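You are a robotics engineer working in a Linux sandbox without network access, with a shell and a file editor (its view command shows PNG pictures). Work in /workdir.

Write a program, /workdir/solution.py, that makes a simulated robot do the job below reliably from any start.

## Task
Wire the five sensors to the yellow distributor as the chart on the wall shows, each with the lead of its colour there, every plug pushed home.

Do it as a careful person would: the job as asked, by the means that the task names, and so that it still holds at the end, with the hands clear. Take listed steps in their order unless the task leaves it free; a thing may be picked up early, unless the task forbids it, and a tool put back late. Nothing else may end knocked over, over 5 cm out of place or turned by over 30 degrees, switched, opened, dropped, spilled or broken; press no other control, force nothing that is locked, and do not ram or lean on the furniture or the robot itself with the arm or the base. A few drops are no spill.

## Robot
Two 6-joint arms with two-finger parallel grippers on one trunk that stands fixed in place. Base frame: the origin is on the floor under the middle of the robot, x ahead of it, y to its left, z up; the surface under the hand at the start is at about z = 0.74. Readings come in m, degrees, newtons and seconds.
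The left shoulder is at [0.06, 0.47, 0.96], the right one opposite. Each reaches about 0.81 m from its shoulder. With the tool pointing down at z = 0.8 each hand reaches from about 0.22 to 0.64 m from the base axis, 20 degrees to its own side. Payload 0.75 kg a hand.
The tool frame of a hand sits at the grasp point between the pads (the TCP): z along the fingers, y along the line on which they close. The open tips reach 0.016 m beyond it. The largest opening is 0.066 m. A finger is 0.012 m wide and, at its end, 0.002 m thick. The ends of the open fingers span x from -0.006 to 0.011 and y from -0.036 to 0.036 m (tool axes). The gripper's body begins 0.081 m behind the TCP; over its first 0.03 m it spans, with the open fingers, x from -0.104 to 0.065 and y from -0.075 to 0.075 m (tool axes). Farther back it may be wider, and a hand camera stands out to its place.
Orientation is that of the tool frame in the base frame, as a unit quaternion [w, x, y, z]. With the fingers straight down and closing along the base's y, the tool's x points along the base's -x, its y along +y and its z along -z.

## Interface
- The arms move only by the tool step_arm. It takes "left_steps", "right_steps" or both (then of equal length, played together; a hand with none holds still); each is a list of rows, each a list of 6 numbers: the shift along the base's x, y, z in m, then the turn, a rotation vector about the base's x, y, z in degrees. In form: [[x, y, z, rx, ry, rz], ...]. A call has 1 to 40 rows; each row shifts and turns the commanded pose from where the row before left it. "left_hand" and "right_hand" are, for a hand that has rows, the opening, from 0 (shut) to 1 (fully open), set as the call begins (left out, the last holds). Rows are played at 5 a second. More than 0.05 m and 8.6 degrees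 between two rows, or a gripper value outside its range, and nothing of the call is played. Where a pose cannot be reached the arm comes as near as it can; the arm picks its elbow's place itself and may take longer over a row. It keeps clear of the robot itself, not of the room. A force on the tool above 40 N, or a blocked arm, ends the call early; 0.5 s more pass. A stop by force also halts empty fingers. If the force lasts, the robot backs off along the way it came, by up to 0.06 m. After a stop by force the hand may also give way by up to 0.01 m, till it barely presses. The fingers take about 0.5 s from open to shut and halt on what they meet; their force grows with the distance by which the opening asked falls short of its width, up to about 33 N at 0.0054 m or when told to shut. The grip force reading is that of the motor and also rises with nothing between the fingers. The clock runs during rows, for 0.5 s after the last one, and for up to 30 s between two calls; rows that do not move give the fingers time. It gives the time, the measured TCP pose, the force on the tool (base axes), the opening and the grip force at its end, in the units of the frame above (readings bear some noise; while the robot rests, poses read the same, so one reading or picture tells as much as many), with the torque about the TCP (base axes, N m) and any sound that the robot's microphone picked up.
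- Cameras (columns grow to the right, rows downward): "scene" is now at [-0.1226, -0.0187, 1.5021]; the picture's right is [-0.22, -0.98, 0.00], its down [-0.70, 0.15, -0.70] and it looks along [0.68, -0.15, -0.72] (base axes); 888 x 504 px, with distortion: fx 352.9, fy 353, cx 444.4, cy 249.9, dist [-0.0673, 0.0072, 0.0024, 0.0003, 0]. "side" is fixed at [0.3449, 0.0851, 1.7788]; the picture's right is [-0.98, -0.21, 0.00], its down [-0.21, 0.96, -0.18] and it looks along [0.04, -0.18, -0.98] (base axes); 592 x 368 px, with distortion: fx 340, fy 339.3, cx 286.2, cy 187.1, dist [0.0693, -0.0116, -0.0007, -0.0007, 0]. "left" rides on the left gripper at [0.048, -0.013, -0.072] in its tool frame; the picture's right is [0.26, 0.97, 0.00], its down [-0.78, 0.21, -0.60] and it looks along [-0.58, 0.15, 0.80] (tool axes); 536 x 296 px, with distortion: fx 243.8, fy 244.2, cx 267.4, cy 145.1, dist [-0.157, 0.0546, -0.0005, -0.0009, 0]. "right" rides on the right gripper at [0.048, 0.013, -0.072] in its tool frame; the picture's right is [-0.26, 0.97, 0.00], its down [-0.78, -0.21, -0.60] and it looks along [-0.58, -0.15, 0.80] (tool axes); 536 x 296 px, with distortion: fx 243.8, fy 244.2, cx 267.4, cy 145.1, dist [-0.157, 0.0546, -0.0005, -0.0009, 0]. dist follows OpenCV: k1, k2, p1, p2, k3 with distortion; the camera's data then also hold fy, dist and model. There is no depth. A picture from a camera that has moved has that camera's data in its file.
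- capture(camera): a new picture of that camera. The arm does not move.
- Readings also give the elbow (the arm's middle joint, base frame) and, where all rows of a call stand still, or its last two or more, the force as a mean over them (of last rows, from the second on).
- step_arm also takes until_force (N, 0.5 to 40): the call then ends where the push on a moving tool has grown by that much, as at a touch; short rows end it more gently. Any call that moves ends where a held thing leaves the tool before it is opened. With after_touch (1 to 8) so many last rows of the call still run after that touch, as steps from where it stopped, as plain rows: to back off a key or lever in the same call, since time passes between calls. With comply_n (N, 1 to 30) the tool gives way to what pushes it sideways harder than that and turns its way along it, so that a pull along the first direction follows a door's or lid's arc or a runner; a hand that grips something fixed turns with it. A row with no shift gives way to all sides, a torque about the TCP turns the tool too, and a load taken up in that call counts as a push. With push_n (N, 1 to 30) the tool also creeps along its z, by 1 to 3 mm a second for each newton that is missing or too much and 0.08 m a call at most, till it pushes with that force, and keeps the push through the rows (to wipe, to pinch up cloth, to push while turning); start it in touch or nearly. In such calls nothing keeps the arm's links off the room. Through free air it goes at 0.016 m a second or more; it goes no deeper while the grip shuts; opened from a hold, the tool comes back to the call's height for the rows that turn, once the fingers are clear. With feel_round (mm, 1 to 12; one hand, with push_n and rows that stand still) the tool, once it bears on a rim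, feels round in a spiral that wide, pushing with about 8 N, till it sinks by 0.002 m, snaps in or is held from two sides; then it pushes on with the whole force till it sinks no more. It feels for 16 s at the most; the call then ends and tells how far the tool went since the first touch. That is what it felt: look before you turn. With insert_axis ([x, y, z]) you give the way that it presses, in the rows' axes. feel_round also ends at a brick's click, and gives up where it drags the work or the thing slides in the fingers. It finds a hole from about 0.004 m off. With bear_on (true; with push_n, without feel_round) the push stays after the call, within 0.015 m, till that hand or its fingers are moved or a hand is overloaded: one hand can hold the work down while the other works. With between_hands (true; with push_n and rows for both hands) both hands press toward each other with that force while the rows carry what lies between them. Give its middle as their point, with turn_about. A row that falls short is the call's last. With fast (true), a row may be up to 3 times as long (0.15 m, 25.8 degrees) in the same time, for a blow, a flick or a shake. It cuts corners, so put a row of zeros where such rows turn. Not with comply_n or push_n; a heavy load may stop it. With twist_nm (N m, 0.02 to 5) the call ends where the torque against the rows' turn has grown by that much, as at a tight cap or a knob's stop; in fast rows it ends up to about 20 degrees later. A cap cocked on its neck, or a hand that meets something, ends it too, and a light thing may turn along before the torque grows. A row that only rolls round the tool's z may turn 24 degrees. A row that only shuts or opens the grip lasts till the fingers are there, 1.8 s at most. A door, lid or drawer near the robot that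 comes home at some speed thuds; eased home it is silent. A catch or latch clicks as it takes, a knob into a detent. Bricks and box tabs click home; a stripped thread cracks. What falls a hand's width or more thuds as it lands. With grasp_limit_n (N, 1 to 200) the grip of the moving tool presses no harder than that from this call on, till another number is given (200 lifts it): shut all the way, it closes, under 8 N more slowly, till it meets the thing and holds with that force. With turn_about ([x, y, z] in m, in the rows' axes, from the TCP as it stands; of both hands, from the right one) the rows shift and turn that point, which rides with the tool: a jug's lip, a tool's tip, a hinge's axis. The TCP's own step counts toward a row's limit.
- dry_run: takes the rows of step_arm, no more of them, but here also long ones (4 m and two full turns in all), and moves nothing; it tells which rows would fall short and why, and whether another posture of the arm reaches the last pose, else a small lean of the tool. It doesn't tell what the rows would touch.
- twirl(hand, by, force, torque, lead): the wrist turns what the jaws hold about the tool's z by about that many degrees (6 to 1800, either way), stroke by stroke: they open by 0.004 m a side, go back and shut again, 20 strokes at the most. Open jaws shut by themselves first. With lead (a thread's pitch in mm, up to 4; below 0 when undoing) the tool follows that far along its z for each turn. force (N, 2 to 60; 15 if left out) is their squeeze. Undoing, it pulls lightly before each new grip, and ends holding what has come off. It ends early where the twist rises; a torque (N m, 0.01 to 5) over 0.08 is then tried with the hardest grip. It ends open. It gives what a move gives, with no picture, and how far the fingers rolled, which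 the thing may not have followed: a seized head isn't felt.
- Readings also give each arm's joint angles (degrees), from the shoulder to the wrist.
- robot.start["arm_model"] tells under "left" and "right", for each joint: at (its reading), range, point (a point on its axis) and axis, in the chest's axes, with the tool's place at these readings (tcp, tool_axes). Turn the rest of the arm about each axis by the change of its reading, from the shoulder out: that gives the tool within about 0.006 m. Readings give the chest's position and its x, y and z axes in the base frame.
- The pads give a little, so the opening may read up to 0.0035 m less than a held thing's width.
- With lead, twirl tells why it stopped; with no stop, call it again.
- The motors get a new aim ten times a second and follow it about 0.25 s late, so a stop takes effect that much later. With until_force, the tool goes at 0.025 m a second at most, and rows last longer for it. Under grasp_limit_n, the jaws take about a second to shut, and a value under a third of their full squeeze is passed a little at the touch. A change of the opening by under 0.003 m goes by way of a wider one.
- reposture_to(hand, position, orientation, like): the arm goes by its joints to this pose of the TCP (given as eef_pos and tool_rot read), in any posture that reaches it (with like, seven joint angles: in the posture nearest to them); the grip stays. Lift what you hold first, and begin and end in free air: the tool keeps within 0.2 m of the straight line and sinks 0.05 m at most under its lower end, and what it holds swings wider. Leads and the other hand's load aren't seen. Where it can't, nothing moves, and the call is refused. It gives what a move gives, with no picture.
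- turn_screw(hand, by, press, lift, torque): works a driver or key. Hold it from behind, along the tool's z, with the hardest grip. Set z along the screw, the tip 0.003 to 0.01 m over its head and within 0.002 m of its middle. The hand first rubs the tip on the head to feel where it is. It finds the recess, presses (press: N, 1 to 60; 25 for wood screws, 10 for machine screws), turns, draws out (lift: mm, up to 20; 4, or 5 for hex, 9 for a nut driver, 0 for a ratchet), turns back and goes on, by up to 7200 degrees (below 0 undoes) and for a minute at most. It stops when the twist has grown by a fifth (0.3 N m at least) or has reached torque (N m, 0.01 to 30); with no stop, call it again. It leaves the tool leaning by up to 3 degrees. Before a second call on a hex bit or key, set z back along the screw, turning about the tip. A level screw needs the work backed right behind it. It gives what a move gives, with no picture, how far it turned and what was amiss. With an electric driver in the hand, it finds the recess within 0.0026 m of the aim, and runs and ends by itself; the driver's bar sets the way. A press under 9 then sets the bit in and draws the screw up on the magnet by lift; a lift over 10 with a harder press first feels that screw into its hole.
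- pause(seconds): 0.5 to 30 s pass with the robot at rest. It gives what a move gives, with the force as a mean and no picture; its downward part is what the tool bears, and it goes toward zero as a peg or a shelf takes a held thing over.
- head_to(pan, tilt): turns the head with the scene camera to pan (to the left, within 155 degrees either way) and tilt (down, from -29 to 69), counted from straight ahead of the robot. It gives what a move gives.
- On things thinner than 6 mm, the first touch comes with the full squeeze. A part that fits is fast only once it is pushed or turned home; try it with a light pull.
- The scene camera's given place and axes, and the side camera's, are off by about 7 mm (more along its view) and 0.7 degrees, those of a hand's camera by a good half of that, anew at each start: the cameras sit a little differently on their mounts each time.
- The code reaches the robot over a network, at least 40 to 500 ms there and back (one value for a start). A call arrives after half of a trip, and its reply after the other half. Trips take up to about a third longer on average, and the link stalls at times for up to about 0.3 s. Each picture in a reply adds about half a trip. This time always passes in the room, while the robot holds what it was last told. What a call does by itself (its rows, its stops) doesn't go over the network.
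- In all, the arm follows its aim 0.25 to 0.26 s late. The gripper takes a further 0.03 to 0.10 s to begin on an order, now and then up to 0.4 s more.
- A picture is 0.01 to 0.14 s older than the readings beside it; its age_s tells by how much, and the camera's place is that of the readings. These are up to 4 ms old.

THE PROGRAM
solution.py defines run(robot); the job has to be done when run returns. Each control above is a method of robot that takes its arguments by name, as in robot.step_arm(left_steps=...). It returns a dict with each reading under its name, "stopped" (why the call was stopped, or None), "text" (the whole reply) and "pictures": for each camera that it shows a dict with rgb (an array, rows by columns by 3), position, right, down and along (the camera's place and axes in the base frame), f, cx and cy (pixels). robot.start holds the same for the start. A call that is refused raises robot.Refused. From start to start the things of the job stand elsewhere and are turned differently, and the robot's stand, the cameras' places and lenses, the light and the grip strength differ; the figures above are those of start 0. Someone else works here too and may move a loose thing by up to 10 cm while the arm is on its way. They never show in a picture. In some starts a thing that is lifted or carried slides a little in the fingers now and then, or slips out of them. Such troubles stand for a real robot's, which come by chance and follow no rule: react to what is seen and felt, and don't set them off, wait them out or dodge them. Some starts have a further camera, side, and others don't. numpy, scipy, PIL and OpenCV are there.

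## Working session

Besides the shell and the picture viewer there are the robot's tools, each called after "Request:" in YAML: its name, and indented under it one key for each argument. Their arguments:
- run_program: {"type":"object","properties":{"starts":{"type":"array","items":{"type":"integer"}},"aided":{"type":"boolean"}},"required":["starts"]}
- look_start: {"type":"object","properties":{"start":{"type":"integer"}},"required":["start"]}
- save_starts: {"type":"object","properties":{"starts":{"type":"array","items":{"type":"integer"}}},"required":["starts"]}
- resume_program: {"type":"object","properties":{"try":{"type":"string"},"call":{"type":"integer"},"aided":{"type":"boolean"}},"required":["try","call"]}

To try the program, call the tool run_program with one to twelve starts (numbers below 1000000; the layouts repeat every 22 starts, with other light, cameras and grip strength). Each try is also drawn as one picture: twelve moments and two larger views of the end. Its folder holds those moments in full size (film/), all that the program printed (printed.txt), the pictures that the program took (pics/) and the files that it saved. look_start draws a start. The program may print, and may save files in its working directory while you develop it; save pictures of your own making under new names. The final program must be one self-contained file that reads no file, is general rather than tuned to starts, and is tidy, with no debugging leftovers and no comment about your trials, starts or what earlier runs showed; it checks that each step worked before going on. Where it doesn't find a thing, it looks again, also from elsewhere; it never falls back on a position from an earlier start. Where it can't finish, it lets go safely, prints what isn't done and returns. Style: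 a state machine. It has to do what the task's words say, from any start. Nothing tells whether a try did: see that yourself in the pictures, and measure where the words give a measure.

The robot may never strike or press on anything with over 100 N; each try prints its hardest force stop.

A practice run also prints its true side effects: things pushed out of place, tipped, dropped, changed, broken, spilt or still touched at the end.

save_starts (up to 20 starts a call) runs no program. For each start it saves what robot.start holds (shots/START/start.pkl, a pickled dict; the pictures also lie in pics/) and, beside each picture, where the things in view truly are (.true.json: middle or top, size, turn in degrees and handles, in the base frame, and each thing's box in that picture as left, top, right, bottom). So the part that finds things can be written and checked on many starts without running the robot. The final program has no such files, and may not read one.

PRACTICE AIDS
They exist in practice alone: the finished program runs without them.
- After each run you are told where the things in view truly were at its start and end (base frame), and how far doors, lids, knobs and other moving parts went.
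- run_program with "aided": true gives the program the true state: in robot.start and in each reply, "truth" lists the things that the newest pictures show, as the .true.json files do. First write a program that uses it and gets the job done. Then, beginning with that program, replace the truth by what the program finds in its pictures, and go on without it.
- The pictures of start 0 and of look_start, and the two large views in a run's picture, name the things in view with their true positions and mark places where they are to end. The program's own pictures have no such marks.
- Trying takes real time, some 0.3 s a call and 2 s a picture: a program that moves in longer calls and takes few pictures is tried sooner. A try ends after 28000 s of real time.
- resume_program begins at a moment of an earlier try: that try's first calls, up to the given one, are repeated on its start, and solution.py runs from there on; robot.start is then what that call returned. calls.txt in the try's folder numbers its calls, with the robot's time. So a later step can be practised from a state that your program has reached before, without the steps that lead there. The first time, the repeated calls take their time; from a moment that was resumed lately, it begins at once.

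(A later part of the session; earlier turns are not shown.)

```bash
cd /workdir; cat src/6_plan.py src/7_job.py
```

```text
# ---------------------------------------------------------------- choosing places and grips

class Planner:
    """Judges grips and places for one lead, from a picture of the table.  Each setback adds chance to its choices."""

    def __init__(self, cell, view, layers, colour, setbacks):
        self.cell, self.room, self.view = cell, cell.room, view
        self.clutter = cv2.GaussianBlur((1 - layers["table"] - layers[colour]).clip(0, 1) * view.visible, (0, 0), 1.0)
        self.setbacks = setbacks
        self.random = np.random.default_rng(setbacks)

    def chance(self, *shape):
        return min(0.12 * self.setbacks, 0.5) * self.random.standard_normal(shape)

    def best(self, places):
        """The best of the scored places, or None if there are none."""
        return places[(places.score + self.chance(len(places.score))).argmax()] if len(places.score) else None

    def inserters(self, socket):
        """The arms that can push a plug into the socket, with their ease."""
        eases = {arm: insertion_options(arm, Grip(arm).hold(), socket)[1].max() for arm in self.cell.arms.values()}
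        return {arm: ease for arm, ease in eases.items() if ease > min(0.25, max(eases.values()) - 0.01)}

    def places(self, middles, yaws):
        """Plugs lying at these points, scored by the bare table round them."""
        directions = heading(yaws)
        middles = np.c_[middles[:, :2], np.full(len(middles), LYING_Z)]
        places = Plug(middles + GRIP_STATION * directions, directions)
        space = np.min([self.room.table_space(places.at(station)) for station in (0.0, PLUG_LENGTH)], axis=0)
        around = middles[:, None] + 0.0075 * grid(np.arange(-3, 4), np.arange(-3, 4), [0])
        untidiness = np.minimum(4 * self.view.sample(around, self.clutter).mean(-1), 1)
        places.score = 40 * np.minimum(space - 0.025, 0) - 1.2 * untidiness
        return places

    def table_places(self, anchor):
        """Places all over the table, or within the reach of a lead that is plugged in at the anchor."""
        low, high = self.room.table_corners()
        step, turn = (0.03, 20) if anchor is None else (0.015, 15)
        options = grid(np.arange(0.225, high[0], step), np.arange(low[1], high[1], step), np.radians(range(0, 360, turn)))
        usable = self.room.table_space(options) > 0.02
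        if anchor is not None:
            usable &= length(options[:, :2] - self.room.socket(anchor)[:2]) < 0.21
        return self.places(options[usable], options[usable, 2])

    @staticmethod
    def strain(places, point):
        """How much cable it takes from each plug to the point, and by what angle it bends on the way."""
        offset = (point - places.at(PLUG_LENGTH)) * [1, 1, 0]
        bend = np.arccos(np.clip(-(unit(offset) * places.direction).sum(-1), -1, 1))
        return length(offset) + 0.03 * (bend - np.sin(bend)), bend

    def prospects(self, places, socket):
        """How well plugs that come to lie about so could be taken to the socket."""
        return np.max([worth * np.mean([Grip(arm, lean, skew=skew).ease(places) for skew in (-0.3, 0.3)], axis=0)
                       + min(ease, 0.6) for arm, ease in self.inserters(socket).items()
                       for lean, worth in ((SLANT, 2.0), (0.44, 1.3), (0.09, 1.3))], axis=0)

    def landings(self, first, second):
        """Where the free plug could be laid on the way to the first socket, scored for its own way to the second."""
        yaws, radii = grid(np.radians(range(0, 360, 8)), [0.12, 0.15, 0.175]).T
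        places = self.places(self.room.socket(first) + radii[:, None] * heading(yaws), yaws)
        places.score += self.prospects(places, second) + 3 * radii
        return places

    def first_merit(self, first, second, seen_at):
        """The prospects of a loose lead if it goes into this socket first; better if it needn't change hands."""
        ease = max(min(ease, 0.6) + 0.8 * (length(seen_at - SHOULDER[arm.side]) < 0.62)
                   for arm, ease in self.inserters(first).items())
        return ease + self.landings(first, second).score.max()

    def hanging(self, arm, spots, axes, hang):
        """Postures from which the free plug hangs just over the spots, and whether they are free."""
        joints = inverse(arm.side, spots + 0.02 * UP - hang, axes)
        return joints, np.minimum(joint_room(joints), self.room.clearance(arm.side, joints, 0.012) - 0.015) > 0

    def landing(self, arm, held, azimuth, first, second):
        """The best landing for the free plug and the posture from which to let it down."""
        places = self.landings(first, second)
        turns = np.radians([0, -25, 25, -50, 50])[:, None]
        joints, free = self.hanging(arm, places.at(-0.015), upright_axes(held, azimuth + turns),
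                                    0.04 * heading(azimuth + turns) - 0.28 * UP)
        if not free.any():
            raise Setback("there is no place for the free plug")
        merits = places.score + self.chance(len(places.score)) - 0.3 * np.abs(turns) - 99 * ~free
        turn, place = np.unravel_index(merits.argmax(), merits.shape)
        return places[place], joints[turn, place]

    def reachable(self, places, grip, joints):
        """Those places that the grip can reach, scored also by its ease and by how far the joints have to turn."""
        ease = grip.ease(places)
        places = places[ease > 0.1]
        places.score += ease[ease > 0.1] - 0.15 * np.abs(grip.joints(places) - joints).max(-1)
        return places

    def reseating_place(self, arm, joints, anchor, rest):
        """Where the arm can lay its plug and take it again at a slant; the lead's other end is at the rest."""
        places = self.reachable(self.table_places(anchor), Grip(arm), joints)
        needed, bend = self.strain(places, rest)
        places.score -= 0.4 * bend + (3 if anchor is None else 15) * np.maximum(needed - 0.15, 0)
        return self.best(places if anchor is None else places[needed < 0.205])

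    def handing_place(self, grip, joints, anchor, socket):
        """Where the grip can leave its plug for a better grip."""
        places = self.table_places(anchor)
        if anchor is None:
            behind = places.at(0.25)
            tcp, axes = grip.pose(places)
            free = self.hanging(grip.arm, behind, axes, -0.055 * places.direction - 0.325 * UP)[1]
            over_plate = self.room.off_plate(behind) < 0.02
            places.score += free + np.where(over_plate, -0.5, 30 * np.minimum(self.room.table_space(behind) - 0.02, 0))
        else:
            needed, bend = self.strain(places, self.room.socket(anchor))
            places.score -= bend
            places = places[(needed < 0.165) & (bend < 0.9)]
        places = self.reachable(places, grip, joints)
        places = places[np.argsort(-places.score)[:500]]
        prospects = self.prospects(places, socket)
        places.score += 1.5 * prospects
        return self.best(places[prospects > 0.4])

    def grips(self, plugs, socket):
        """Possible grips as (plug, grip, what has to follow), the best first."""
        inserters, options = self.inserters(socket), []
        for plug, arm, flipped, lean, skew in product(plugs, self.cell.arms.values(), (False, True),
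                                                      (SLANT, 0.44, 0.09, -0.35, -0.66), (0, -0.25, 0.25, -0.48, 0.48)):
            grip = Grip(arm, lean, flipped, skew)
            ease = grip.ease(plug)
            if ease > 0.05:
                suits = arm in inserters and not flipped and lean > 0
                then, worth = ("carry", 2.4) if suits and lean == SLANT else ("reseat", 1.4) if suits else ("hand on", 0)
                merit = worth + min(ease, 0.8) + suits * min(inserters.get(arm, 0), 0.6) + 2 * plug.score
                options.append((merit - 1.8 * abs(skew) - 0.4 * abs(lean - 0.5) + self.chance(), plug, grip, then))
        return [option[1:] for option in sorted(options, key=lambda option: -option[0])]


# ---------------------------------------------------------------- the job

MOST_STEPS = 450
MOST_SETBACKS = 40


class Job:
    """The state machine.  Each state does one step, checks it and gives the next state."""

    def __init__(self, robot):
        self.cell = Cell(robot)
        self.wiring = {}
        self.setbacks = Counter()
        self.colour = self.planner = None
        self.socket = self.anchor = None    # where the plug in hand goes, and where the lead's other plug is in
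        self.spots, self.plugs = [], []     # where to look for the lead's free plugs, and those found
        self.plug = self.grip = self.then = None
        self.held = self.azimuth = self.other_end = None
        self.doubted = []                   # sockets whose plugs may have come loose

    def run(self):
        state = self.survey
        for _ in range(MOST_STEPS):
            try:
                state = state()
            except Setback as setback:
                print(f"Setback: {setback}.")
                self.setbacks[self.colour] += 1
                state = self.recover
            if state is None or sum(self.setbacks.values()) > MOST_SETBACKS:
                break
        self.free_hands()
        for colour in LEAD_COLOURS:
            if not self.wiring or self.open_ends(colour):
                print(f"Not done: the {colour} lead is not plugged in at both ends.")

    # Helpers

    @property
    def room(self):
        return self.cell.room

    @property
    def arm(self):
        return self.grip.arm

    def open_ends(self, colour):
        return [socket for socket in self.wiring[colour] if socket not in self.room.plugged]

    def aim_at(self, socket):
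        other, = set(self.wiring[self.colour]) - {socket}
        self.socket, self.anchor = socket, other if other in self.room.plugged else None

    def search_from(self, hints):
        """Sets the search going: first where the free plugs are thought to be, then all over the table."""
        low, high = self.room.table_corners()
        spots = grid([0.26, high[0] - 0.09], np.linspace(low[1] + 0.14, high[1] - 0.11, 6), [LYING_Z])
        if self.anchor is not None:
            spots = spots[length(spots - self.room.socket(self.anchor)) < 0.33]
        centre = hints[0] if hints else self.room.socket(self.socket)
        self.spots = hints + sorted(spots, key=lambda spot: length(spot - centre))
        return self.find

    def take_standing(self, socket):
        """Grips the plug in a socket, which from then on counts as open; tells whether a plug was there."""
        self.colour = self.room.plugged.pop(socket)
        self.aim_at(socket)
        try:
            options = [(ease - 0.25 * abs(azimuth) + self.planner.chance(), azimuth, arm) for arm in self.cell.arms.values()
                       for azimuth, ease in zip(*insertion_options(arm, Grip(arm).hold(), socket))]
            _, self.azimuth, arm = max(options, key=lambda option: option[0])
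            self.grip = Grip(arm)
            self.cell.use(arm)
            self.held = grip_standing(arm, socket, self.azimuth)
        except Setback:
            self.room.plugged[socket] = self.colour
            raise
        if self.held is None:
            let_go(arm, -0.05 * arm.pose()[1][:, 2])
        return self.held is not None

    def free_hands(self):
        """Lays down what is held, opens the hands and takes them out of the way, as far as that goes."""
        for arm in self.cell.arms.values() if self.room else ():
            if arm.holding:
                with suppress(Setback):
                    place = self.planner.reseating_place(arm, arm.joints(), self.anchor, self.other_end)
                    if place is None:
                        arm.touch_down(0.3)
                    else:
                        lower_onto(Grip(arm), place, 0.9)
            with suppress(Setback):
                if arm.read("width") < 0.05 or arm.pose()[0][2] < 0.85:
                    let_go(arm, 0.03 * (UP - arm.pose()[1][:, 2]))
                arm.rest()

    # States

    def survey(self):
        self.wiring = self.cell.survey()
        return self.calibrate

    def calibrate(self):
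        for arm in sorted(self.cell.arms.values(), key=lambda arm: length(SHOULDER[arm.side] - self.room.socket(8))):
            if self.cell.calibration.agreeing(arm.side) < 5:
                self.cell.calibrate(arm)
        return self.choose

    def choose(self):
        """Takes up the lead that is half done, or else the one with the best prospects, and picks its next socket."""
        waiting = [colour for colour in self.wiring if self.open_ends(colour)]
        if not waiting or "pop" in self.cell.sounds:
            return self.inspect
        self.cell.use(None)
        view = self.cell.scene(-6, 48)
        layers = surface_layers(view)
        options = []
        for colour in waiting:
            planner = Planner(self.cell, view, layers, colour, self.setbacks[colour])
            hints = self.room.traces(deepcopy(view), colour)
            for socket in self.open_ends(colour):
                other, = set(self.wiring[colour]) - {socket}
                merit = 6.0 if other in self.room.plugged else planner.first_merit(socket, other, hints[0])
                options.append((merit - 0.7 * self.setbacks[colour] + planner.chance(), colour, socket, planner, hints))
        print("options", [(o[1], o[2], round(float(o[0]), 2)) for o in options])
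        _, self.colour, socket, self.planner, hints = max(options, key=lambda option: option[0])
        self.aim_at(socket)
        if self.anchor is not None and self.setbacks[self.colour] % 5 == 4:
            return self.unplug
        return self.search_from(hints)

    def find(self):
        """Looks for the lead's free plugs at the next spot, with a hand's camera."""
        if not self.spots:
            if self.anchor is not None:
                return self.unplug
            raise Setback(f"no plug of the {self.colour} lead is found where it can be gripped")
        spot = self.spots.pop(0)
        view = self.cell.look_at(spot, -0.4 + self.planner.chance())
        plugs = [] if view is None else self.room.plugs_in(view, self.colour, spot - 0.17, spot + 0.17)
        print("seen", spot[:2], [(plug.at(GRIP_STATION)[:2], round(float(plug.score), 2)) for plug in plugs])
        least = max(0.25, 0.5 - 0.06 * self.setbacks[self.colour])
        plugs = [plug for plug in plugs if plug.score > max(least, 0.7 * plugs[0].score)]
        self.plugs = [fit_lying(view, plug) for plug in plugs[:len(self.open_ends(self.colour))]]
        for plug in self.plugs:
            plug.score = finger_room(view, plug)
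        return self.plan if self.plugs else self.find

    def plan(self):
        """Chooses a plug and a grip: a slanted one if it can be had, else one that leads to it."""
        for self.plug, self.grip, then in self.planner.grips(self.plugs, self.socket)[:12]:
            joints = self.grip.joints(self.plug)
            self.other_end = self.plug.at(0.15) if self.anchor is None else self.room.socket(self.anchor)
            if then == "carry":
                self.then = self.carry
            elif then == "reseat" and self.planner.reseating_place(self.arm, joints, self.anchor, self.other_end):
                self.then = self.reseat
            elif self.planner.handing_place(self.grip.squared(), joints, self.anchor, self.socket):
                self.then = self.hand_on
            else:
                continue
            return self.take
        return self.find

    def take(self):
        print("take", self.arm.side, np.degrees([self.grip.lean, self.grip.skew]), self.grip.flipped, self.plug, self.then.__name__)
        self.cell.use(self.arm)
        self.plug = approach_plug(self.grip, self.colour, self.plug)
        self.held = shut_on_plug(self.grip, self.colour, self.plug)
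        self.grip = self.grip.squared()
        self.tether()
        return self.then

    def tether(self):
        self.arm.anchor = None if self.anchor is None else self.room.socket(self.anchor) + 0.037 * UP

    def reseat(self):
        """Lays the plug down with the hand at a slant, lets it fall flat between the fingers and grips it again."""
        place = self.planner.reseating_place(self.arm, self.arm.joints(), self.anchor, self.other_end)
        if place is None:
            raise Setback(f"there is no place to grip the {self.colour} plug anew")
        print("reseat at", place)
        self.grip = Grip(self.arm)
        self.planner.setbacks += 1
        lower_onto(self.grip, place, 0.82 if length(place.tip - self.arm.pose()[0]) < 0.1 else 0.9)
        self.arm.holding = False
        self.arm.hold(3, opening=CAGE_OPENING)
        self.held = shut_on_plug(self.grip, self.colour, place)
        return self.carry

    def hand_on(self):
        """Leaves the plug where the other arm, or another grip, can take it."""
        place = self.planner.handing_place(self.grip, self.arm.joints(), self.anchor, self.socket)
        if place is None:
            raise Setback(f"there is no place to leave the {self.colour} plug")
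        print("hand on at", place)
        self.planner.setbacks += 1
        floor = 0.9
        if self.anchor is None:
            start, free = self.planner.hanging(self.arm, place.at(0.25), self.grip.pose(place)[1],
                                               -0.055 * place.direction - 0.325 * UP)
            if free:
                trail(self.arm, start, self.grip.joints(place, 0.04))
                floor = 0.0
        lower_onto(self.grip, place, floor)
        let_go(self.arm, 0.04 * UP)
        return self.search_from([place.at(GRIP_STATION)])

    def carry(self):
        """Takes the held plug, turned upright, over its socket."""
        azimuths, ease = insertion_options(self.arm, self.held, self.socket)
        axes = upright_axes(self.held, azimuths)
        goals = inverse(self.arm.side, self.room.socket(self.socket) + 0.03 * UP - axes @ self.held.tip, axes)
        turn = np.nan_to_num(np.abs(goals - self.arm.joints()).max(-1))
        best = (ease - 0.1 * turn - 0.2 * np.abs(azimuths - self.planner.chance())).argmax()
        self.azimuth = azimuths[best]
        print("carry", np.degrees(self.azimuth), ease[best], np.degrees(goals[best] - self.arm.joints()))
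        if ease[best] < -0.3:
            return self.reseat
        if self.anchor is None:
            second, = set(self.wiring[self.colour]) - {self.socket}
            place, start = self.planner.landing(self.arm, self.held, self.azimuth, self.socket, second)
            print("landing", place)
            trail(self.arm, start, goals[best])
            self.other_end = place.at(GRIP_STATION)
        else:
            self.arm.travel(goals[best], floor=0.9, stride=0.025)
        return self.insert

    def insert(self):
        """Sets the pin over the hole by sight, feels for it if need be, and pushes till the plug snaps in."""
        for _ in range(4):
            self.held = held_plug(self.arm, self.held)
            azimuths, ease = insertion_options(self.arm, self.held, self.socket)
            best = (np.minimum(ease, 0.3) - 0.8 * np.abs(azimuths - self.azimuth)).argmax()
            print("hover", self.held.tip * 1e3, self.held.direction, self.held.score, np.degrees(azimuths[best]), ease[best])
            if ease[best] < -0.3 or not 0.016 < (self.held.tip - Grip(self.arm).hold().at(GRIP_STATION)) @ self.held.direction < 0.035:
                self.planner.setbacks += 1
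                return self.reseat
            self.azimuth = azimuths[best]
            axes = upright_axes(self.held, self.azimuth)
            mouth = line_up(self.arm, self.held, axes, self.socket)
            self.arm.settle(mouth + 0.004 * UP, axes, 0.0008)
            if push_home(self.arm, mouth):
                return self.release
            self.arm.shift((mouth[2] + 0.03 - self.arm.pose()[0][2]) * UP, stride=0.008)
        raise Setback(f"the {self.colour} plug doesn't go in")

    def release(self):
        self.room.plugged[self.socket] = self.colour
        let_go(self.arm, -0.05 * self.arm.pose()[1][:, 2])
        self.arm.shift(0.04 * UP)
        if not self.open_ends(self.colour):
            return self.press if self.doubted else self.choose
        self.aim_at(*self.open_ends(self.colour))
        return self.search_from([self.other_end])

    def unplug(self):
        """Pulls the plugged end out again, so that the lead can be lifted and its free plug laid anew."""
        self.setbacks[self.colour] += 1
        self.planner.setbacks += 1
        if not self.take_standing(self.anchor):
            return self.choose
        self.other_end = self.room.socket(self.socket)
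        heard = len(self.cell.sounds)
        self.arm.shift(0.035 * UP, stride=0.004)
        del self.cell.sounds[heard:]
        return self.carry

    def inspect(self):
        """Looks at the panel from two sides; a socket whose hole shows has lost its plug."""
        popped = "pop" in self.cell.sounds
        self.cell.sounds.clear()
        empty = np.zeros(len(SOCKETS), bool)
        for offset, tilt in ((0.05, -0.5), (-0.05, -0.2)):
            view = self.cell.look_at(self.room.socket(8) + [0.06, offset, 0], tilt)
            if view is not None:
                empty |= panel_shift(view, self.room.socket(slice(None)))[1]
        lost = [socket for socket in self.room.plugged if empty[socket]]
        print("empty", np.flatnonzero(empty), "lost", lost)
        for socket in lost:
            del self.room.plugged[socket]
        if popped and not lost:
            self.doubted = list(self.room.plugged)
            return self.press
        return self.choose if any(map(self.open_ends, self.wiring)) else None

    def press(self):
        """Pushes a doubted plug home again."""
        socket = self.doubted.pop()
        if socket in self.room.plugged and self.take_standing(socket):
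            self.room.plugged[socket] = self.colour
            self.arm.hold(3, push_n=18, feel_round=2, insert_axis=DOWNWARD)
            let_go(self.arm, -0.05 * self.arm.pose()[1][:, 2])
        return self.press if self.doubted else self.choose

    def recover(self):
        self.free_hands()
        if not self.wiring:
            return self.survey
        return self.calibrate


def run(robot):
    Job(robot).run()
```

```bash
cd /workdir; cat src/1_geometry.py src/3_plugs.py
```

```text
"""Wires the five sensors to the distributor as the chart on the wall shows.

The robot surveys the table, reads the chart and calibrates both arms on the
sockets.  A state machine then takes one plug after the other: find it, lay it
where it can be gripped at a slant, grip it, carry it over, push it home and
check that it holds.  Lengths are in metres and angles in radians.
"""
from collections import Counter
from contextlib import suppress
from copy import deepcopy
from dataclasses import dataclass, field, replace
from itertools import permutations, product

import cv2
import numpy as np
from scipy.spatial.transform import Rotation

SIDES = ("left", "right")
UP = np.array([0.0, 0.0, 1.0])
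TABLE_Z = 0.74

# The arm: yaw, shoulder, elbow, roll, pitch and twist joints.
SHOULDER = {"left": np.array([0.06, 0.47, 0.96]), "right": np.array([0.06, -0.47, 0.96])}
UPPER_ARM = np.array([0.0596, 0.0, 0.3])
FOREARM = 0.3
HAND = 0.1998
JOINT_MIN = np.radians([-150, -95, 32, -150, 16, -168])
JOINT_MAX = np.radians([150, 65, 165, 150, 118, 168])
FULL_OPENING = 0.066

# The panel, from the socket of its middle sensor: six ports, then five sensors, each from left to right.
PORTS = range(6)
SENSORS = range(6, 11)
SOCKETS = np.array([[0.116, 0.08 - 0.032 * i, 0.772] for i in range(6)]
                   + [[0.0, 0.128 - 0.064 * i, z] for i, z in enumerate([0.782, 0.776, 0.770, 0.774, 0.772])])


class Setback(Exception):
    """A step did not work; the state machine recovers and tries again."""


def unit(v):
    return v / np.linalg.norm(v, axis=-1, keepdims=True)


def length(v):
    return np.linalg.norm(v, axis=-1)


def heading(angle):
    return np.stack([np.cos(angle), np.sin(angle), np.zeros_like(angle)], -1)


def grid(*axes):
    """All combinations of the values, as rows."""
    return np.stack(np.meshgrid(*axes, indexing="ij"), -1).reshape(-1, len(axes))


def plane_rotation(angle, i, j):
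    m = np.zeros(np.shape(angle) + (3, 3))
    m[..., 3 - i - j, 3 - i - j] = 1
    m[..., i, i] = m[..., j, j] = np.cos(angle)
    m[..., j, i] = np.sin(angle)
    m[..., i, j] = -m[..., j, i]
    return m


def rot_y(angle):
    return plane_rotation(angle, 2, 0)


def rot_z(angle):
    return plane_rotation(angle, 0, 1)


def turned(axes, v):
    return (axes @ np.asarray(v)[..., None])[..., 0]


def transposed(axes):
    return np.swapaxes(axes, -1, -2)


def tool_axes(azimuth, tilt):
    """Fingers leaning from straight down toward the azimuth; a positive tilt puts the hand's camera low."""
    return rot_z(azimuth) @ rot_y(-np.asarray(tilt)) @ np.diag([-1.0, 1.0, -1.0])


def forward(side, joints):
    """The TCP, the tool's axes and the elbow at these joint angles."""
    yaw, shoulder, elbow, roll, pitch, twist = np.moveaxis(joints, -1, 0)
    upper = rot_z(yaw) @ rot_y(shoulder)
    fore = upper @ rot_y(elbow)
    axes = fore @ rot_z(roll) @ rot_y(pitch) @ rot_z(twist)
    elbow_at = SHOULDER[side] + upper @ UPPER_ARM
    return elbow_at + FOREARM * fore[..., 2] + HAND * axes[..., 2], axes, elbow_at


def arm_joints(offset, link):
    """Yaw, shoulder and elbow that put the end of a link, fixed to the forearm, at this offset from the shoulder."""
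    with np.errstate(invalid="ignore"):
        radius = np.sqrt(offset[..., 0] ** 2 + offset[..., 1] ** 2 - link[..., 1] ** 2)
        upper, lower = length(UPPER_ARM), np.hypot(link[..., 0], link[..., 2])
        bend = np.arccos((radius ** 2 + offset[..., 2] ** 2 - upper ** 2 - lower ** 2) / (2 * upper * lower))
    crank = np.arctan2(UPPER_ARM[0], UPPER_ARM[2])
    yaw = np.arctan2(offset[..., 1], offset[..., 0]) - np.arctan2(link[..., 1], radius)
    rise = np.arctan2(radius, offset[..., 2]) - np.arctan2(lower * np.sin(bend), upper + lower * np.cos(bend))
    return np.stack([yaw, rise - crank, bend + crank - np.arctan2(link[..., 0], link[..., 2])], -1)


def inverse(side, tcp, axes):
    """Joint angles for a pose of the tool; NaN where it is out of reach."""
    arm = arm_joints(tcp - HAND * axes[..., 2] - SHOULDER[side], FOREARM * UP)
    m = transposed(rot_z(arm[..., 0]) @ rot_y(arm[..., 1] + arm[..., 2])) @ axes
    wrist = [np.arctan2(m[..., 1, 2], m[..., 0, 2]), np.arccos(np.clip(m[..., 2, 2], -1, 1)),
             np.arctan2(m[..., 2, 1], -m[..., 2, 0])]
    return np.concatenate([arm, np.stack(wrist, -1)], -1)


def joint_room(joints):
    """How far the nearest joint is from the end of its useful range; negative when out of reach."""
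    return np.nan_to_num(np.minimum(joints - JOINT_MIN, JOINT_MAX - joints).min(-1), nan=-1.0)


def sweep(side, start, goal, count=60):
    """Joint angles on a way where the wrist turns evenly and the TCP, if it can, keeps to a straight line."""
    share = np.linspace(0, 1, count)[:, None]
    way = start + share * (goal - start)
    first, last = forward(side, start)[0], forward(side, goal)[0]
    link = FOREARM * UP + HAND * (rot_z(way[:, 3]) @ rot_y(way[:, 4]))[..., 2]
    arm = arm_joints(first + share * (last - first) - SHOULDER[side], link)
    if np.isfinite(arm).all() and arm[:, 2].min() > min(start[2], goal[2], JOINT_MIN[2]) - 0.1:
        way[:, :3] = arm
    return way


def rows_between(tcp, axes):
    turns = Rotation.from_matrix(axes[1:] @ transposed(axes[:-1])).as_rotvec(degrees=True)
    return np.hstack([np.diff(tcp, axis=0), turns])


def rows_along(side, way, stride):
    """Rows for step_arm that follow a way of joint angles with a soft start and end."""
    fine = rows_between(*forward(side, way)[:2])
    effort = np.max([length(fine[:, :3]) / stride, length(fine[:, 3:]) / (215 * stride),
                     np.abs(np.diff(way, axis=0)).max(-1) / (5 * stride)], axis=0)
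    done = np.concatenate([[0], np.cumsum(effort + 1e-9)])
    count = 1
    while (strides := np.minimum(1, 0.35 * np.minimum(np.arange(1, count + 1), np.arange(count, 0, -1)))).sum() < done[-1]:
        count += 1
    marks = done[-1] * np.concatenate([[0], np.cumsum(strides)]) / strides.sum()
    return rows_between(*forward(side, np.stack([np.interp(marks, done, q) for q in way.T], -1))[:2])


def hand_spheres(side, opening):
    """Spheres (x, y, z, radius in tool axes) that cover the hand, without its fingertips."""
    half = opening / 2
    mirrored = [(0, half + 0.005, -0.004, 0.008), (0, half + 0.010, -0.020, 0.013), (0, half + 0.018, -0.042, 0.019),
                (0, half + 0.042, -0.052, 0.019), (0, half + 0.02, -0.068, 0.02)]
    mirrored += [(x, y, -0.096, 0.017) for x in (-0.016, 0.016) for y in (0.012, 0.036, 0.060)]
    mirrored += [(-0.088, 0.01, -0.108, 0.017), (-0.085, 0.01, -0.125, 0.017)]
    camera_y = -0.013 if side == "left" else 0.013
    single = [(0.048, camera_y, -0.074, 0.019), (0.042, camera_y, -0.098, 0.019), (-0.055, 0, -0.115, 0.022),
              (0, 0, -0.135, 0.04), (0, 0, -0.17, 0.038), (0, 0, -HAND, 0.04)]
    return np.array(mirrored + [(x, -y, z, r) for x, y, z, r in mirrored] + single)


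def arm_spheres(side, joints, opening):
    """Centres and radii of spheres that cover the hand and the forearm."""
    tcp, axes, elbow = forward(side, joints)
    hand = hand_spheres(side, opening)
    wrist = (tcp - HAND * axes[..., 2])[..., None, :]
    forearm = wrist + np.linspace(0.2, 1, 5)[:, None] * (elbow[..., None, :] - wrist)
    centres = np.concatenate([tcp[..., None, :] + hand[:, :3] @ transposed(axes), forearm], -2)
    return centres, np.concatenate([hand[:, 3], np.full(5, 0.04)])


class View:
    """A picture together with the place and the lens of its camera."""

    def __init__(self, picture):
        self.image = np.asarray(picture["rgb"], np.float32)
        self.position = np.array(picture["position"], float)
        axes = np.array([picture["right"], picture["down"], picture["along"]], float).T
        self.axes = Rotation.from_matrix(axes).as_matrix()
        self.focal = np.array([picture["f"], picture.get("fy", picture["f"])])
        self.centre = np.array([picture["cx"], picture["cy"]])
        self.distortion = np.array(picture.get("dist", np.zeros(5)), float)
        self.visible = np.zeros(self.image.shape[:2], np.float32)
        self.visible[1:-1, 1:-1] = 1

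    def pixels(self, points):
        local = (points - self.position) @ self.axes
        depth = np.maximum(local[..., 2], 0.5 * np.hypot(local[..., 0], local[..., 1]) + 1e-9)
        x, y = local[..., 0] / depth, local[..., 1] / depth
        k1, k2, p1, p2, _ = self.distortion
        r2 = x * x + y * y
        gain = 1 + r2 * (k1 + k2 * r2) + 2 * p1 * y + 2 * p2 * x
        return np.stack([x * gain + p2 * r2, y * gain + p1 * r2], -1) * self.focal + self.centre

    def sample(self, points, layer=None):
        """The picture's colours, or the values of another layer of its size, where these points are seen."""
        layer = self.image if layer is None else layer
        pixels = self.pixels(points).astype(np.float32)
        flat = pixels.reshape(-1, 2)
        padded = np.concatenate([flat, np.zeros((-len(flat) % 1024, 2), np.float32)]).reshape(-1, 1024, 2)
        values = cv2.remap(layer, padded, None, cv2.INTER_LINEAR).reshape((-1,) + layer.shape[2:])
        return values[:len(flat)].reshape(pixels.shape[:-1] + layer.shape[2:])

    def sees(self, points):
        return self.sample(points, self.visible) > 0.99

    def hide(self, corners):
        """Leaves the convex body with these corners out of what counts as visible."""
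        cv2.fillConvexPoly(self.visible, cv2.convexHull(self.pixels(corners).astype(np.int32)), 0)

    def rays(self, points):
        """Directions to the points, in the camera's axes."""
        return unit((points - self.position) @ self.axes)


def level_grid(low, high, z, step):
    """Points of a level rectangle, as an array of x by y by 3."""
    xs, ys = np.arange(low[0], high[0], step), np.arange(low[1], high[1], step)
    return grid(xs, ys, [z]).reshape(len(xs), len(ys), 3)


# ---------------------------------------------------------------- seeing plugs

# A plug, counted from its tip: pin, metal collar, coloured body, strain relief.
PIN_END, COLLAR_END, BODY_END, PLUG_LENGTH = 0.009, 0.0162, 0.0355, 0.047
PIN_RADIUS, PLUG_RADIUS = 0.0025, 0.0057
GRIP_STATION = 0.0245
LYING_Z = TABLE_Z + 0.006

# How surfaces look beside the table's green: log red/green, log blue/green, log brightness and its spread.
LOOKS = {"table": (0.0, 0.0, -0.15, 0.4), "plate": (0.22, 0.06, 0.2, 0.22), "yellow": (0.34, -1.15, -0.15, 0.45),
         "orange": (0.82, -0.82, -0.2, 0.45), "blue": (-0.38, 0.68, -0.45, 0.45), "grey": (0.13, 0.15, -0.22, 0.25),
         "black": (0.13, 0.12, -1.2, 0.33)}


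@dataclass
class Plug:
    """A plug's tip and the direction in which it points, or arrays of many such poses."""
    tip: np.ndarray
    direction: np.ndarray
    score: float = 0.0

    def __getitem__(self, index):
        return Plug(self.tip[index], self.direction[index], self.score[index])

    def at(self, station):
        return self.tip - station * self.direction

    def to_tool(self, tcp, axes):
        return Plug((self.tip - tcp) @ axes, self.direction @ axes, self.score)

    def from_tool(self, tcp, axes):
        return Plug(tcp + axes @ self.tip, axes @ self.direction, self.score)


def surface_layers(view):
    """For each kind of surface, how likely each pixel shows it."""
    image = cv2.GaussianBlur(view.image, (0, 0), 0.6) + 6
    red, green, blue = np.moveaxis(image, -1, 0)
    table = (green > 1.12 * red) & (green > 1.04 * blue) & (green < 1.45 * red) & (green > 60)
    if table.sum() < 300:
        raise Setback("the picture shows too little of the table to tell colours by")
    ratio = image / np.median(image[table], axis=0)
    chroma = np.log(ratio[..., 0] / ratio[..., 1]) + 1j * np.log(ratio[..., 2] / ratio[..., 1])
    brightness = np.log(ratio.mean(-1))
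    noise = 0.025 + 1.5 / image.mean(-1)
    layers = {}
    for name, (redness, blueness, level, spread) in LOOKS.items():
        hue = complex(redness, blueness)
        off = (chroma - hue) * np.exp(-1j * np.angle(hue))
        misfit = ((off.real / (noise + 0.25 * abs(hue))) ** 2 + (off.imag / (noise + 0.08 * abs(hue))) ** 2
                  + ((brightness - level) / spread) ** 2)
        layers[name] = np.exp(-0.5 * misfit)
    total = sum(layers.values()) + 0.004
    layers = {name: (layer / total).astype(np.float32) for name, layer in layers.items()}
    layers["metal"] = np.exp(-0.5 * (np.abs(chroma - complex(0.19, 0.12)) / (noise + 0.06)) ** 2).astype(np.float32)
    return layers


def plug_frame(view, tips, directions):
    """For each plug pose, rows of: backward along it, sideways in the picture, and toward the camera."""
    sideways = unit(np.cross(directions, tips - 0.02 * directions - view.position))
    return np.stack([-directions, sideways, np.cross(directions, sideways)], -2)


def colour_score(view, layers, colour, tips, directions):
    """How well the colours at each pose agree with a plug of this colour, from 0 to 1."""
    frames = plug_frame(view, tips, directions)

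    def mean(name, stations, offsets):
        points = tips[:, None] + grid(stations, offsets, [0.0]) @ frames
        return view.sample(points, layers[name] * view.visible).mean(1)

    along_body = np.linspace(0.02, 0.032, 4)
    body = mean(colour, along_body, [-0.0035, 0, 0.0035])
    flanks = mean(colour, along_body, [-0.0095, 0.0095])
    waist = mean(colour, [0.043, 0.047], [-0.006, 0.006])
    tail = mean(colour, [0.038, 0.042, 0.046, 0.05], [0])
    metal = (2 * mean("metal", [0.011, 0.014], [-0.003, 0, 0.003]) + mean("metal", [0.003, 0.006], [0])) / 3
    ahead = np.maximum(mean(colour, [-0.01, -0.007, -0.004], [0]), mean(colour, [0.002, 0.005], [-0.0058, 0.0058]))
    stained = 0 if colour == "grey" else mean(colour, [0.011, 0.014], [-0.003, 0, 0.003])
    return (body * (1 - flanks) * (1 - 0.6 * waist) * (0.3 + 0.7 * tail) * (0.3 + 0.7 * metal)
            * (1 - 0.8 * ahead) * (1 - 0.5 * stained))


def plug_outline():
    """The edges of a plug as weights, points and outward normals, in the axes of plug_frame."""
    edges = []
    share = np.linspace(0, 1, 5)[:, None]
    for sign in (-1, 1):
        for weight, first, last in ((1.0, (0.003, PIN_RADIUS), (PIN_END - 0.0015, PIN_RADIUS)),
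                                    (1.0, (PIN_END + 0.001, PLUG_RADIUS), (COLLAR_END - 0.001, PLUG_RADIUS)),
                                    (0.8, (COLLAR_END + 0.001, PLUG_RADIUS), (0.025, PLUG_RADIUS)),
                                    (0.8, (0.026, PLUG_RADIUS), (BODY_END - 0.001, PLUG_RADIUS)),
                                    (0.7, (BODY_END + 0.003, 0.0036), (PLUG_LENGTH - 0.002, 0.0028))):
            line = np.array(first) + share * (np.array(last) - first)
            edges.append((weight, np.c_[line[:, 0], sign * line[:, 1], np.zeros(5)], np.tile([0, sign, 0], (5, 1))))
        for station, outward in ((PIN_END, -1), (BODY_END, 1)):
            corner = np.c_[np.full(5, station), sign * np.linspace(0.0042, 0.0052, 5), np.zeros(5)]
            edges.append((0.4, corner, np.tile([outward, 0, 0], (5, 1))))
    angles = np.linspace(-0.9, 0.9, 5)
    dome = np.c_[-np.cos(angles), np.sin(angles), np.zeros(5)]
    edges.append((1.3, PIN_RADIUS * (dome + [1, 0, 0]), dome))
    seam = np.c_[np.full(5, COLLAR_END), PLUG_RADIUS * np.sin(angles), PLUG_RADIUS * np.cos(angles)]
    edges.append((1.5, seam, np.tile([1, 0, 0], (5, 1))))
    return [np.array(column, float) for column in zip(*edges)]


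def fit_plug(view, guess, shifts, turns, prior=0.03):
    """Lays the plug's outline on the edges in the picture.

    The plug may leave the guess by the given shifts and by turns about its body, each a vector whose length is the
    likely size of that error.
    """
    weights, points, normals = plug_outline()
    shading = np.log(cv2.GaussianBlur(view.image, (0, 0), 0.6) + 25)
    pixel = length(guess.tip - view.position) / view.focal[0]
    shifts, turns = np.array(shifts), np.array(turns)

    def poses(values):
        directions = unit(guess.direction + np.cross(values[:, len(shifts):] @ turns, guess.direction))
        return guess.at(0.024) + values[:, :len(shifts)] @ shifts + 0.024 * directions, directions

    def contrast(values, reach):
        tips, directions = poses(values)
        frames = plug_frame(view, tips, directions)[:, None]
        inner, outer = (view.sample(tips[:, None, None] + (points + step * normals) @ frames, shading).mean(2)
                        for step in (-reach, reach))
        return np.log1p(length(inner - outer) / 0.12) @ weights / weights.sum()

    random = np.random.default_rng(0)
    spread = np.full(len(shifts) + len(turns), 1.0)
    best = np.zeros((1, len(spread)))
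    for stage, count in enumerate([1500, 700, 400, 300, 200, 200, 200]):
        values = np.concatenate([best, best[random.integers(len(best), size=count)]
                                 + spread * random.standard_normal((count, len(spread)))])
        scores = contrast(values, max(pixel, 0.001 * 0.75 ** stage)) - prior * (values ** 2).sum(1) / 2
        best = values[np.argsort(-scores)[:max(4, 24 - 5 * stage)]]
        spread = np.minimum(0.55 * spread, 0.3) if stage < 2 else np.maximum(0.5 * spread, 0.7 * best.std(0))
    tips, directions = poses(best[:1])
    return Plug(tips[0], directions[0], contrast(best[:1], pixel)[0])


def fit_lying(view, guess, sway=0.003):
    sideways = unit(np.cross(UP, guess.direction))
    return fit_plug(view, guess, [sway * guess.direction, sway * sideways, 0.002 * UP], [0.15 * UP, 0.07 * sideways])


def lying_plugs(view, colour, low, high):
    """Plugs of this colour that seem to lie flat within the rectangle, the likeliest first."""
    layers = surface_layers(view)
    points = level_grid(low, high, LYING_Z, 0.002)
    if min(points.shape[:2]) < 10:
        return []
    patch = view.sample(points, layers[colour] * view.visible)
    core = cv2.GaussianBlur(patch, (0, 0), 1.5)
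    blobs = np.where(core > 0.45, core - cv2.GaussianBlur(patch, (0, 0), 5), 0)
    order = np.argsort(-blobs.ravel())[:min(400, (blobs > 0.12).sum())]
    if not len(order):
        return []
    directions = np.tile(heading(np.radians(np.arange(0, 360, 12))), (len(order), 1))
    middles = np.repeat(points.reshape(-1, 3)[order], 30, axis=0)
    tips = middles + 0.026 * directions
    scores = colour_score(view, layers, colour, tips, directions)
    plugs = []
    while len(plugs) < 4 and scores.max() > 0.12:
        best = scores.argmax()
        plugs.append(Plug(tips[best], directions[best], scores[best]))
        scores = np.where(length(middles - middles[best]) < 0.011, 0, scores)
    return plugs


def hide_fingers(view, tcp, axes, width):
    wedge = [(x, y, 0.018) for x in (-0.008, 0.008) for y in (-0.001, 0.004)]
    wedge += [(x, y, z) for x in (-0.017, 0.018) for y, z in ((-0.001, -0.055), (0.037, -0.04))]
    knuckle = grid([-0.02, 0.021], [0.002, 0.062], [-0.034, -0.06])
    for corners in (np.array(wedge), knuckle):
        lines = corners[:, None, None] + np.linspace(0, 1, 9)[:, None] * (corners - corners[:, None])[:, :, None]
        for sign in (-1, 1):
            view.hide(tcp + (lines.reshape(-1, 3) + [0, width / 2, 0]) * [1, sign, 1] @ axes.T)


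def finger_room(view, plug):
    """How much of the ground where the fingers come down beside the plug is bare, from 0 to 1."""
    layers = surface_layers(view)
    frame = np.array([-plug.direction, unit(np.cross(UP, plug.direction)), UP])
    spots = plug.tip + grid(np.linspace(0.018, 0.036, 7), [-0.017, -0.013, -0.01, 0.01, 0.013, 0.017], [-0.003]) @ frame
    return float(view.sample(spots, layers["table"] + layers["plate"]).mean())
```

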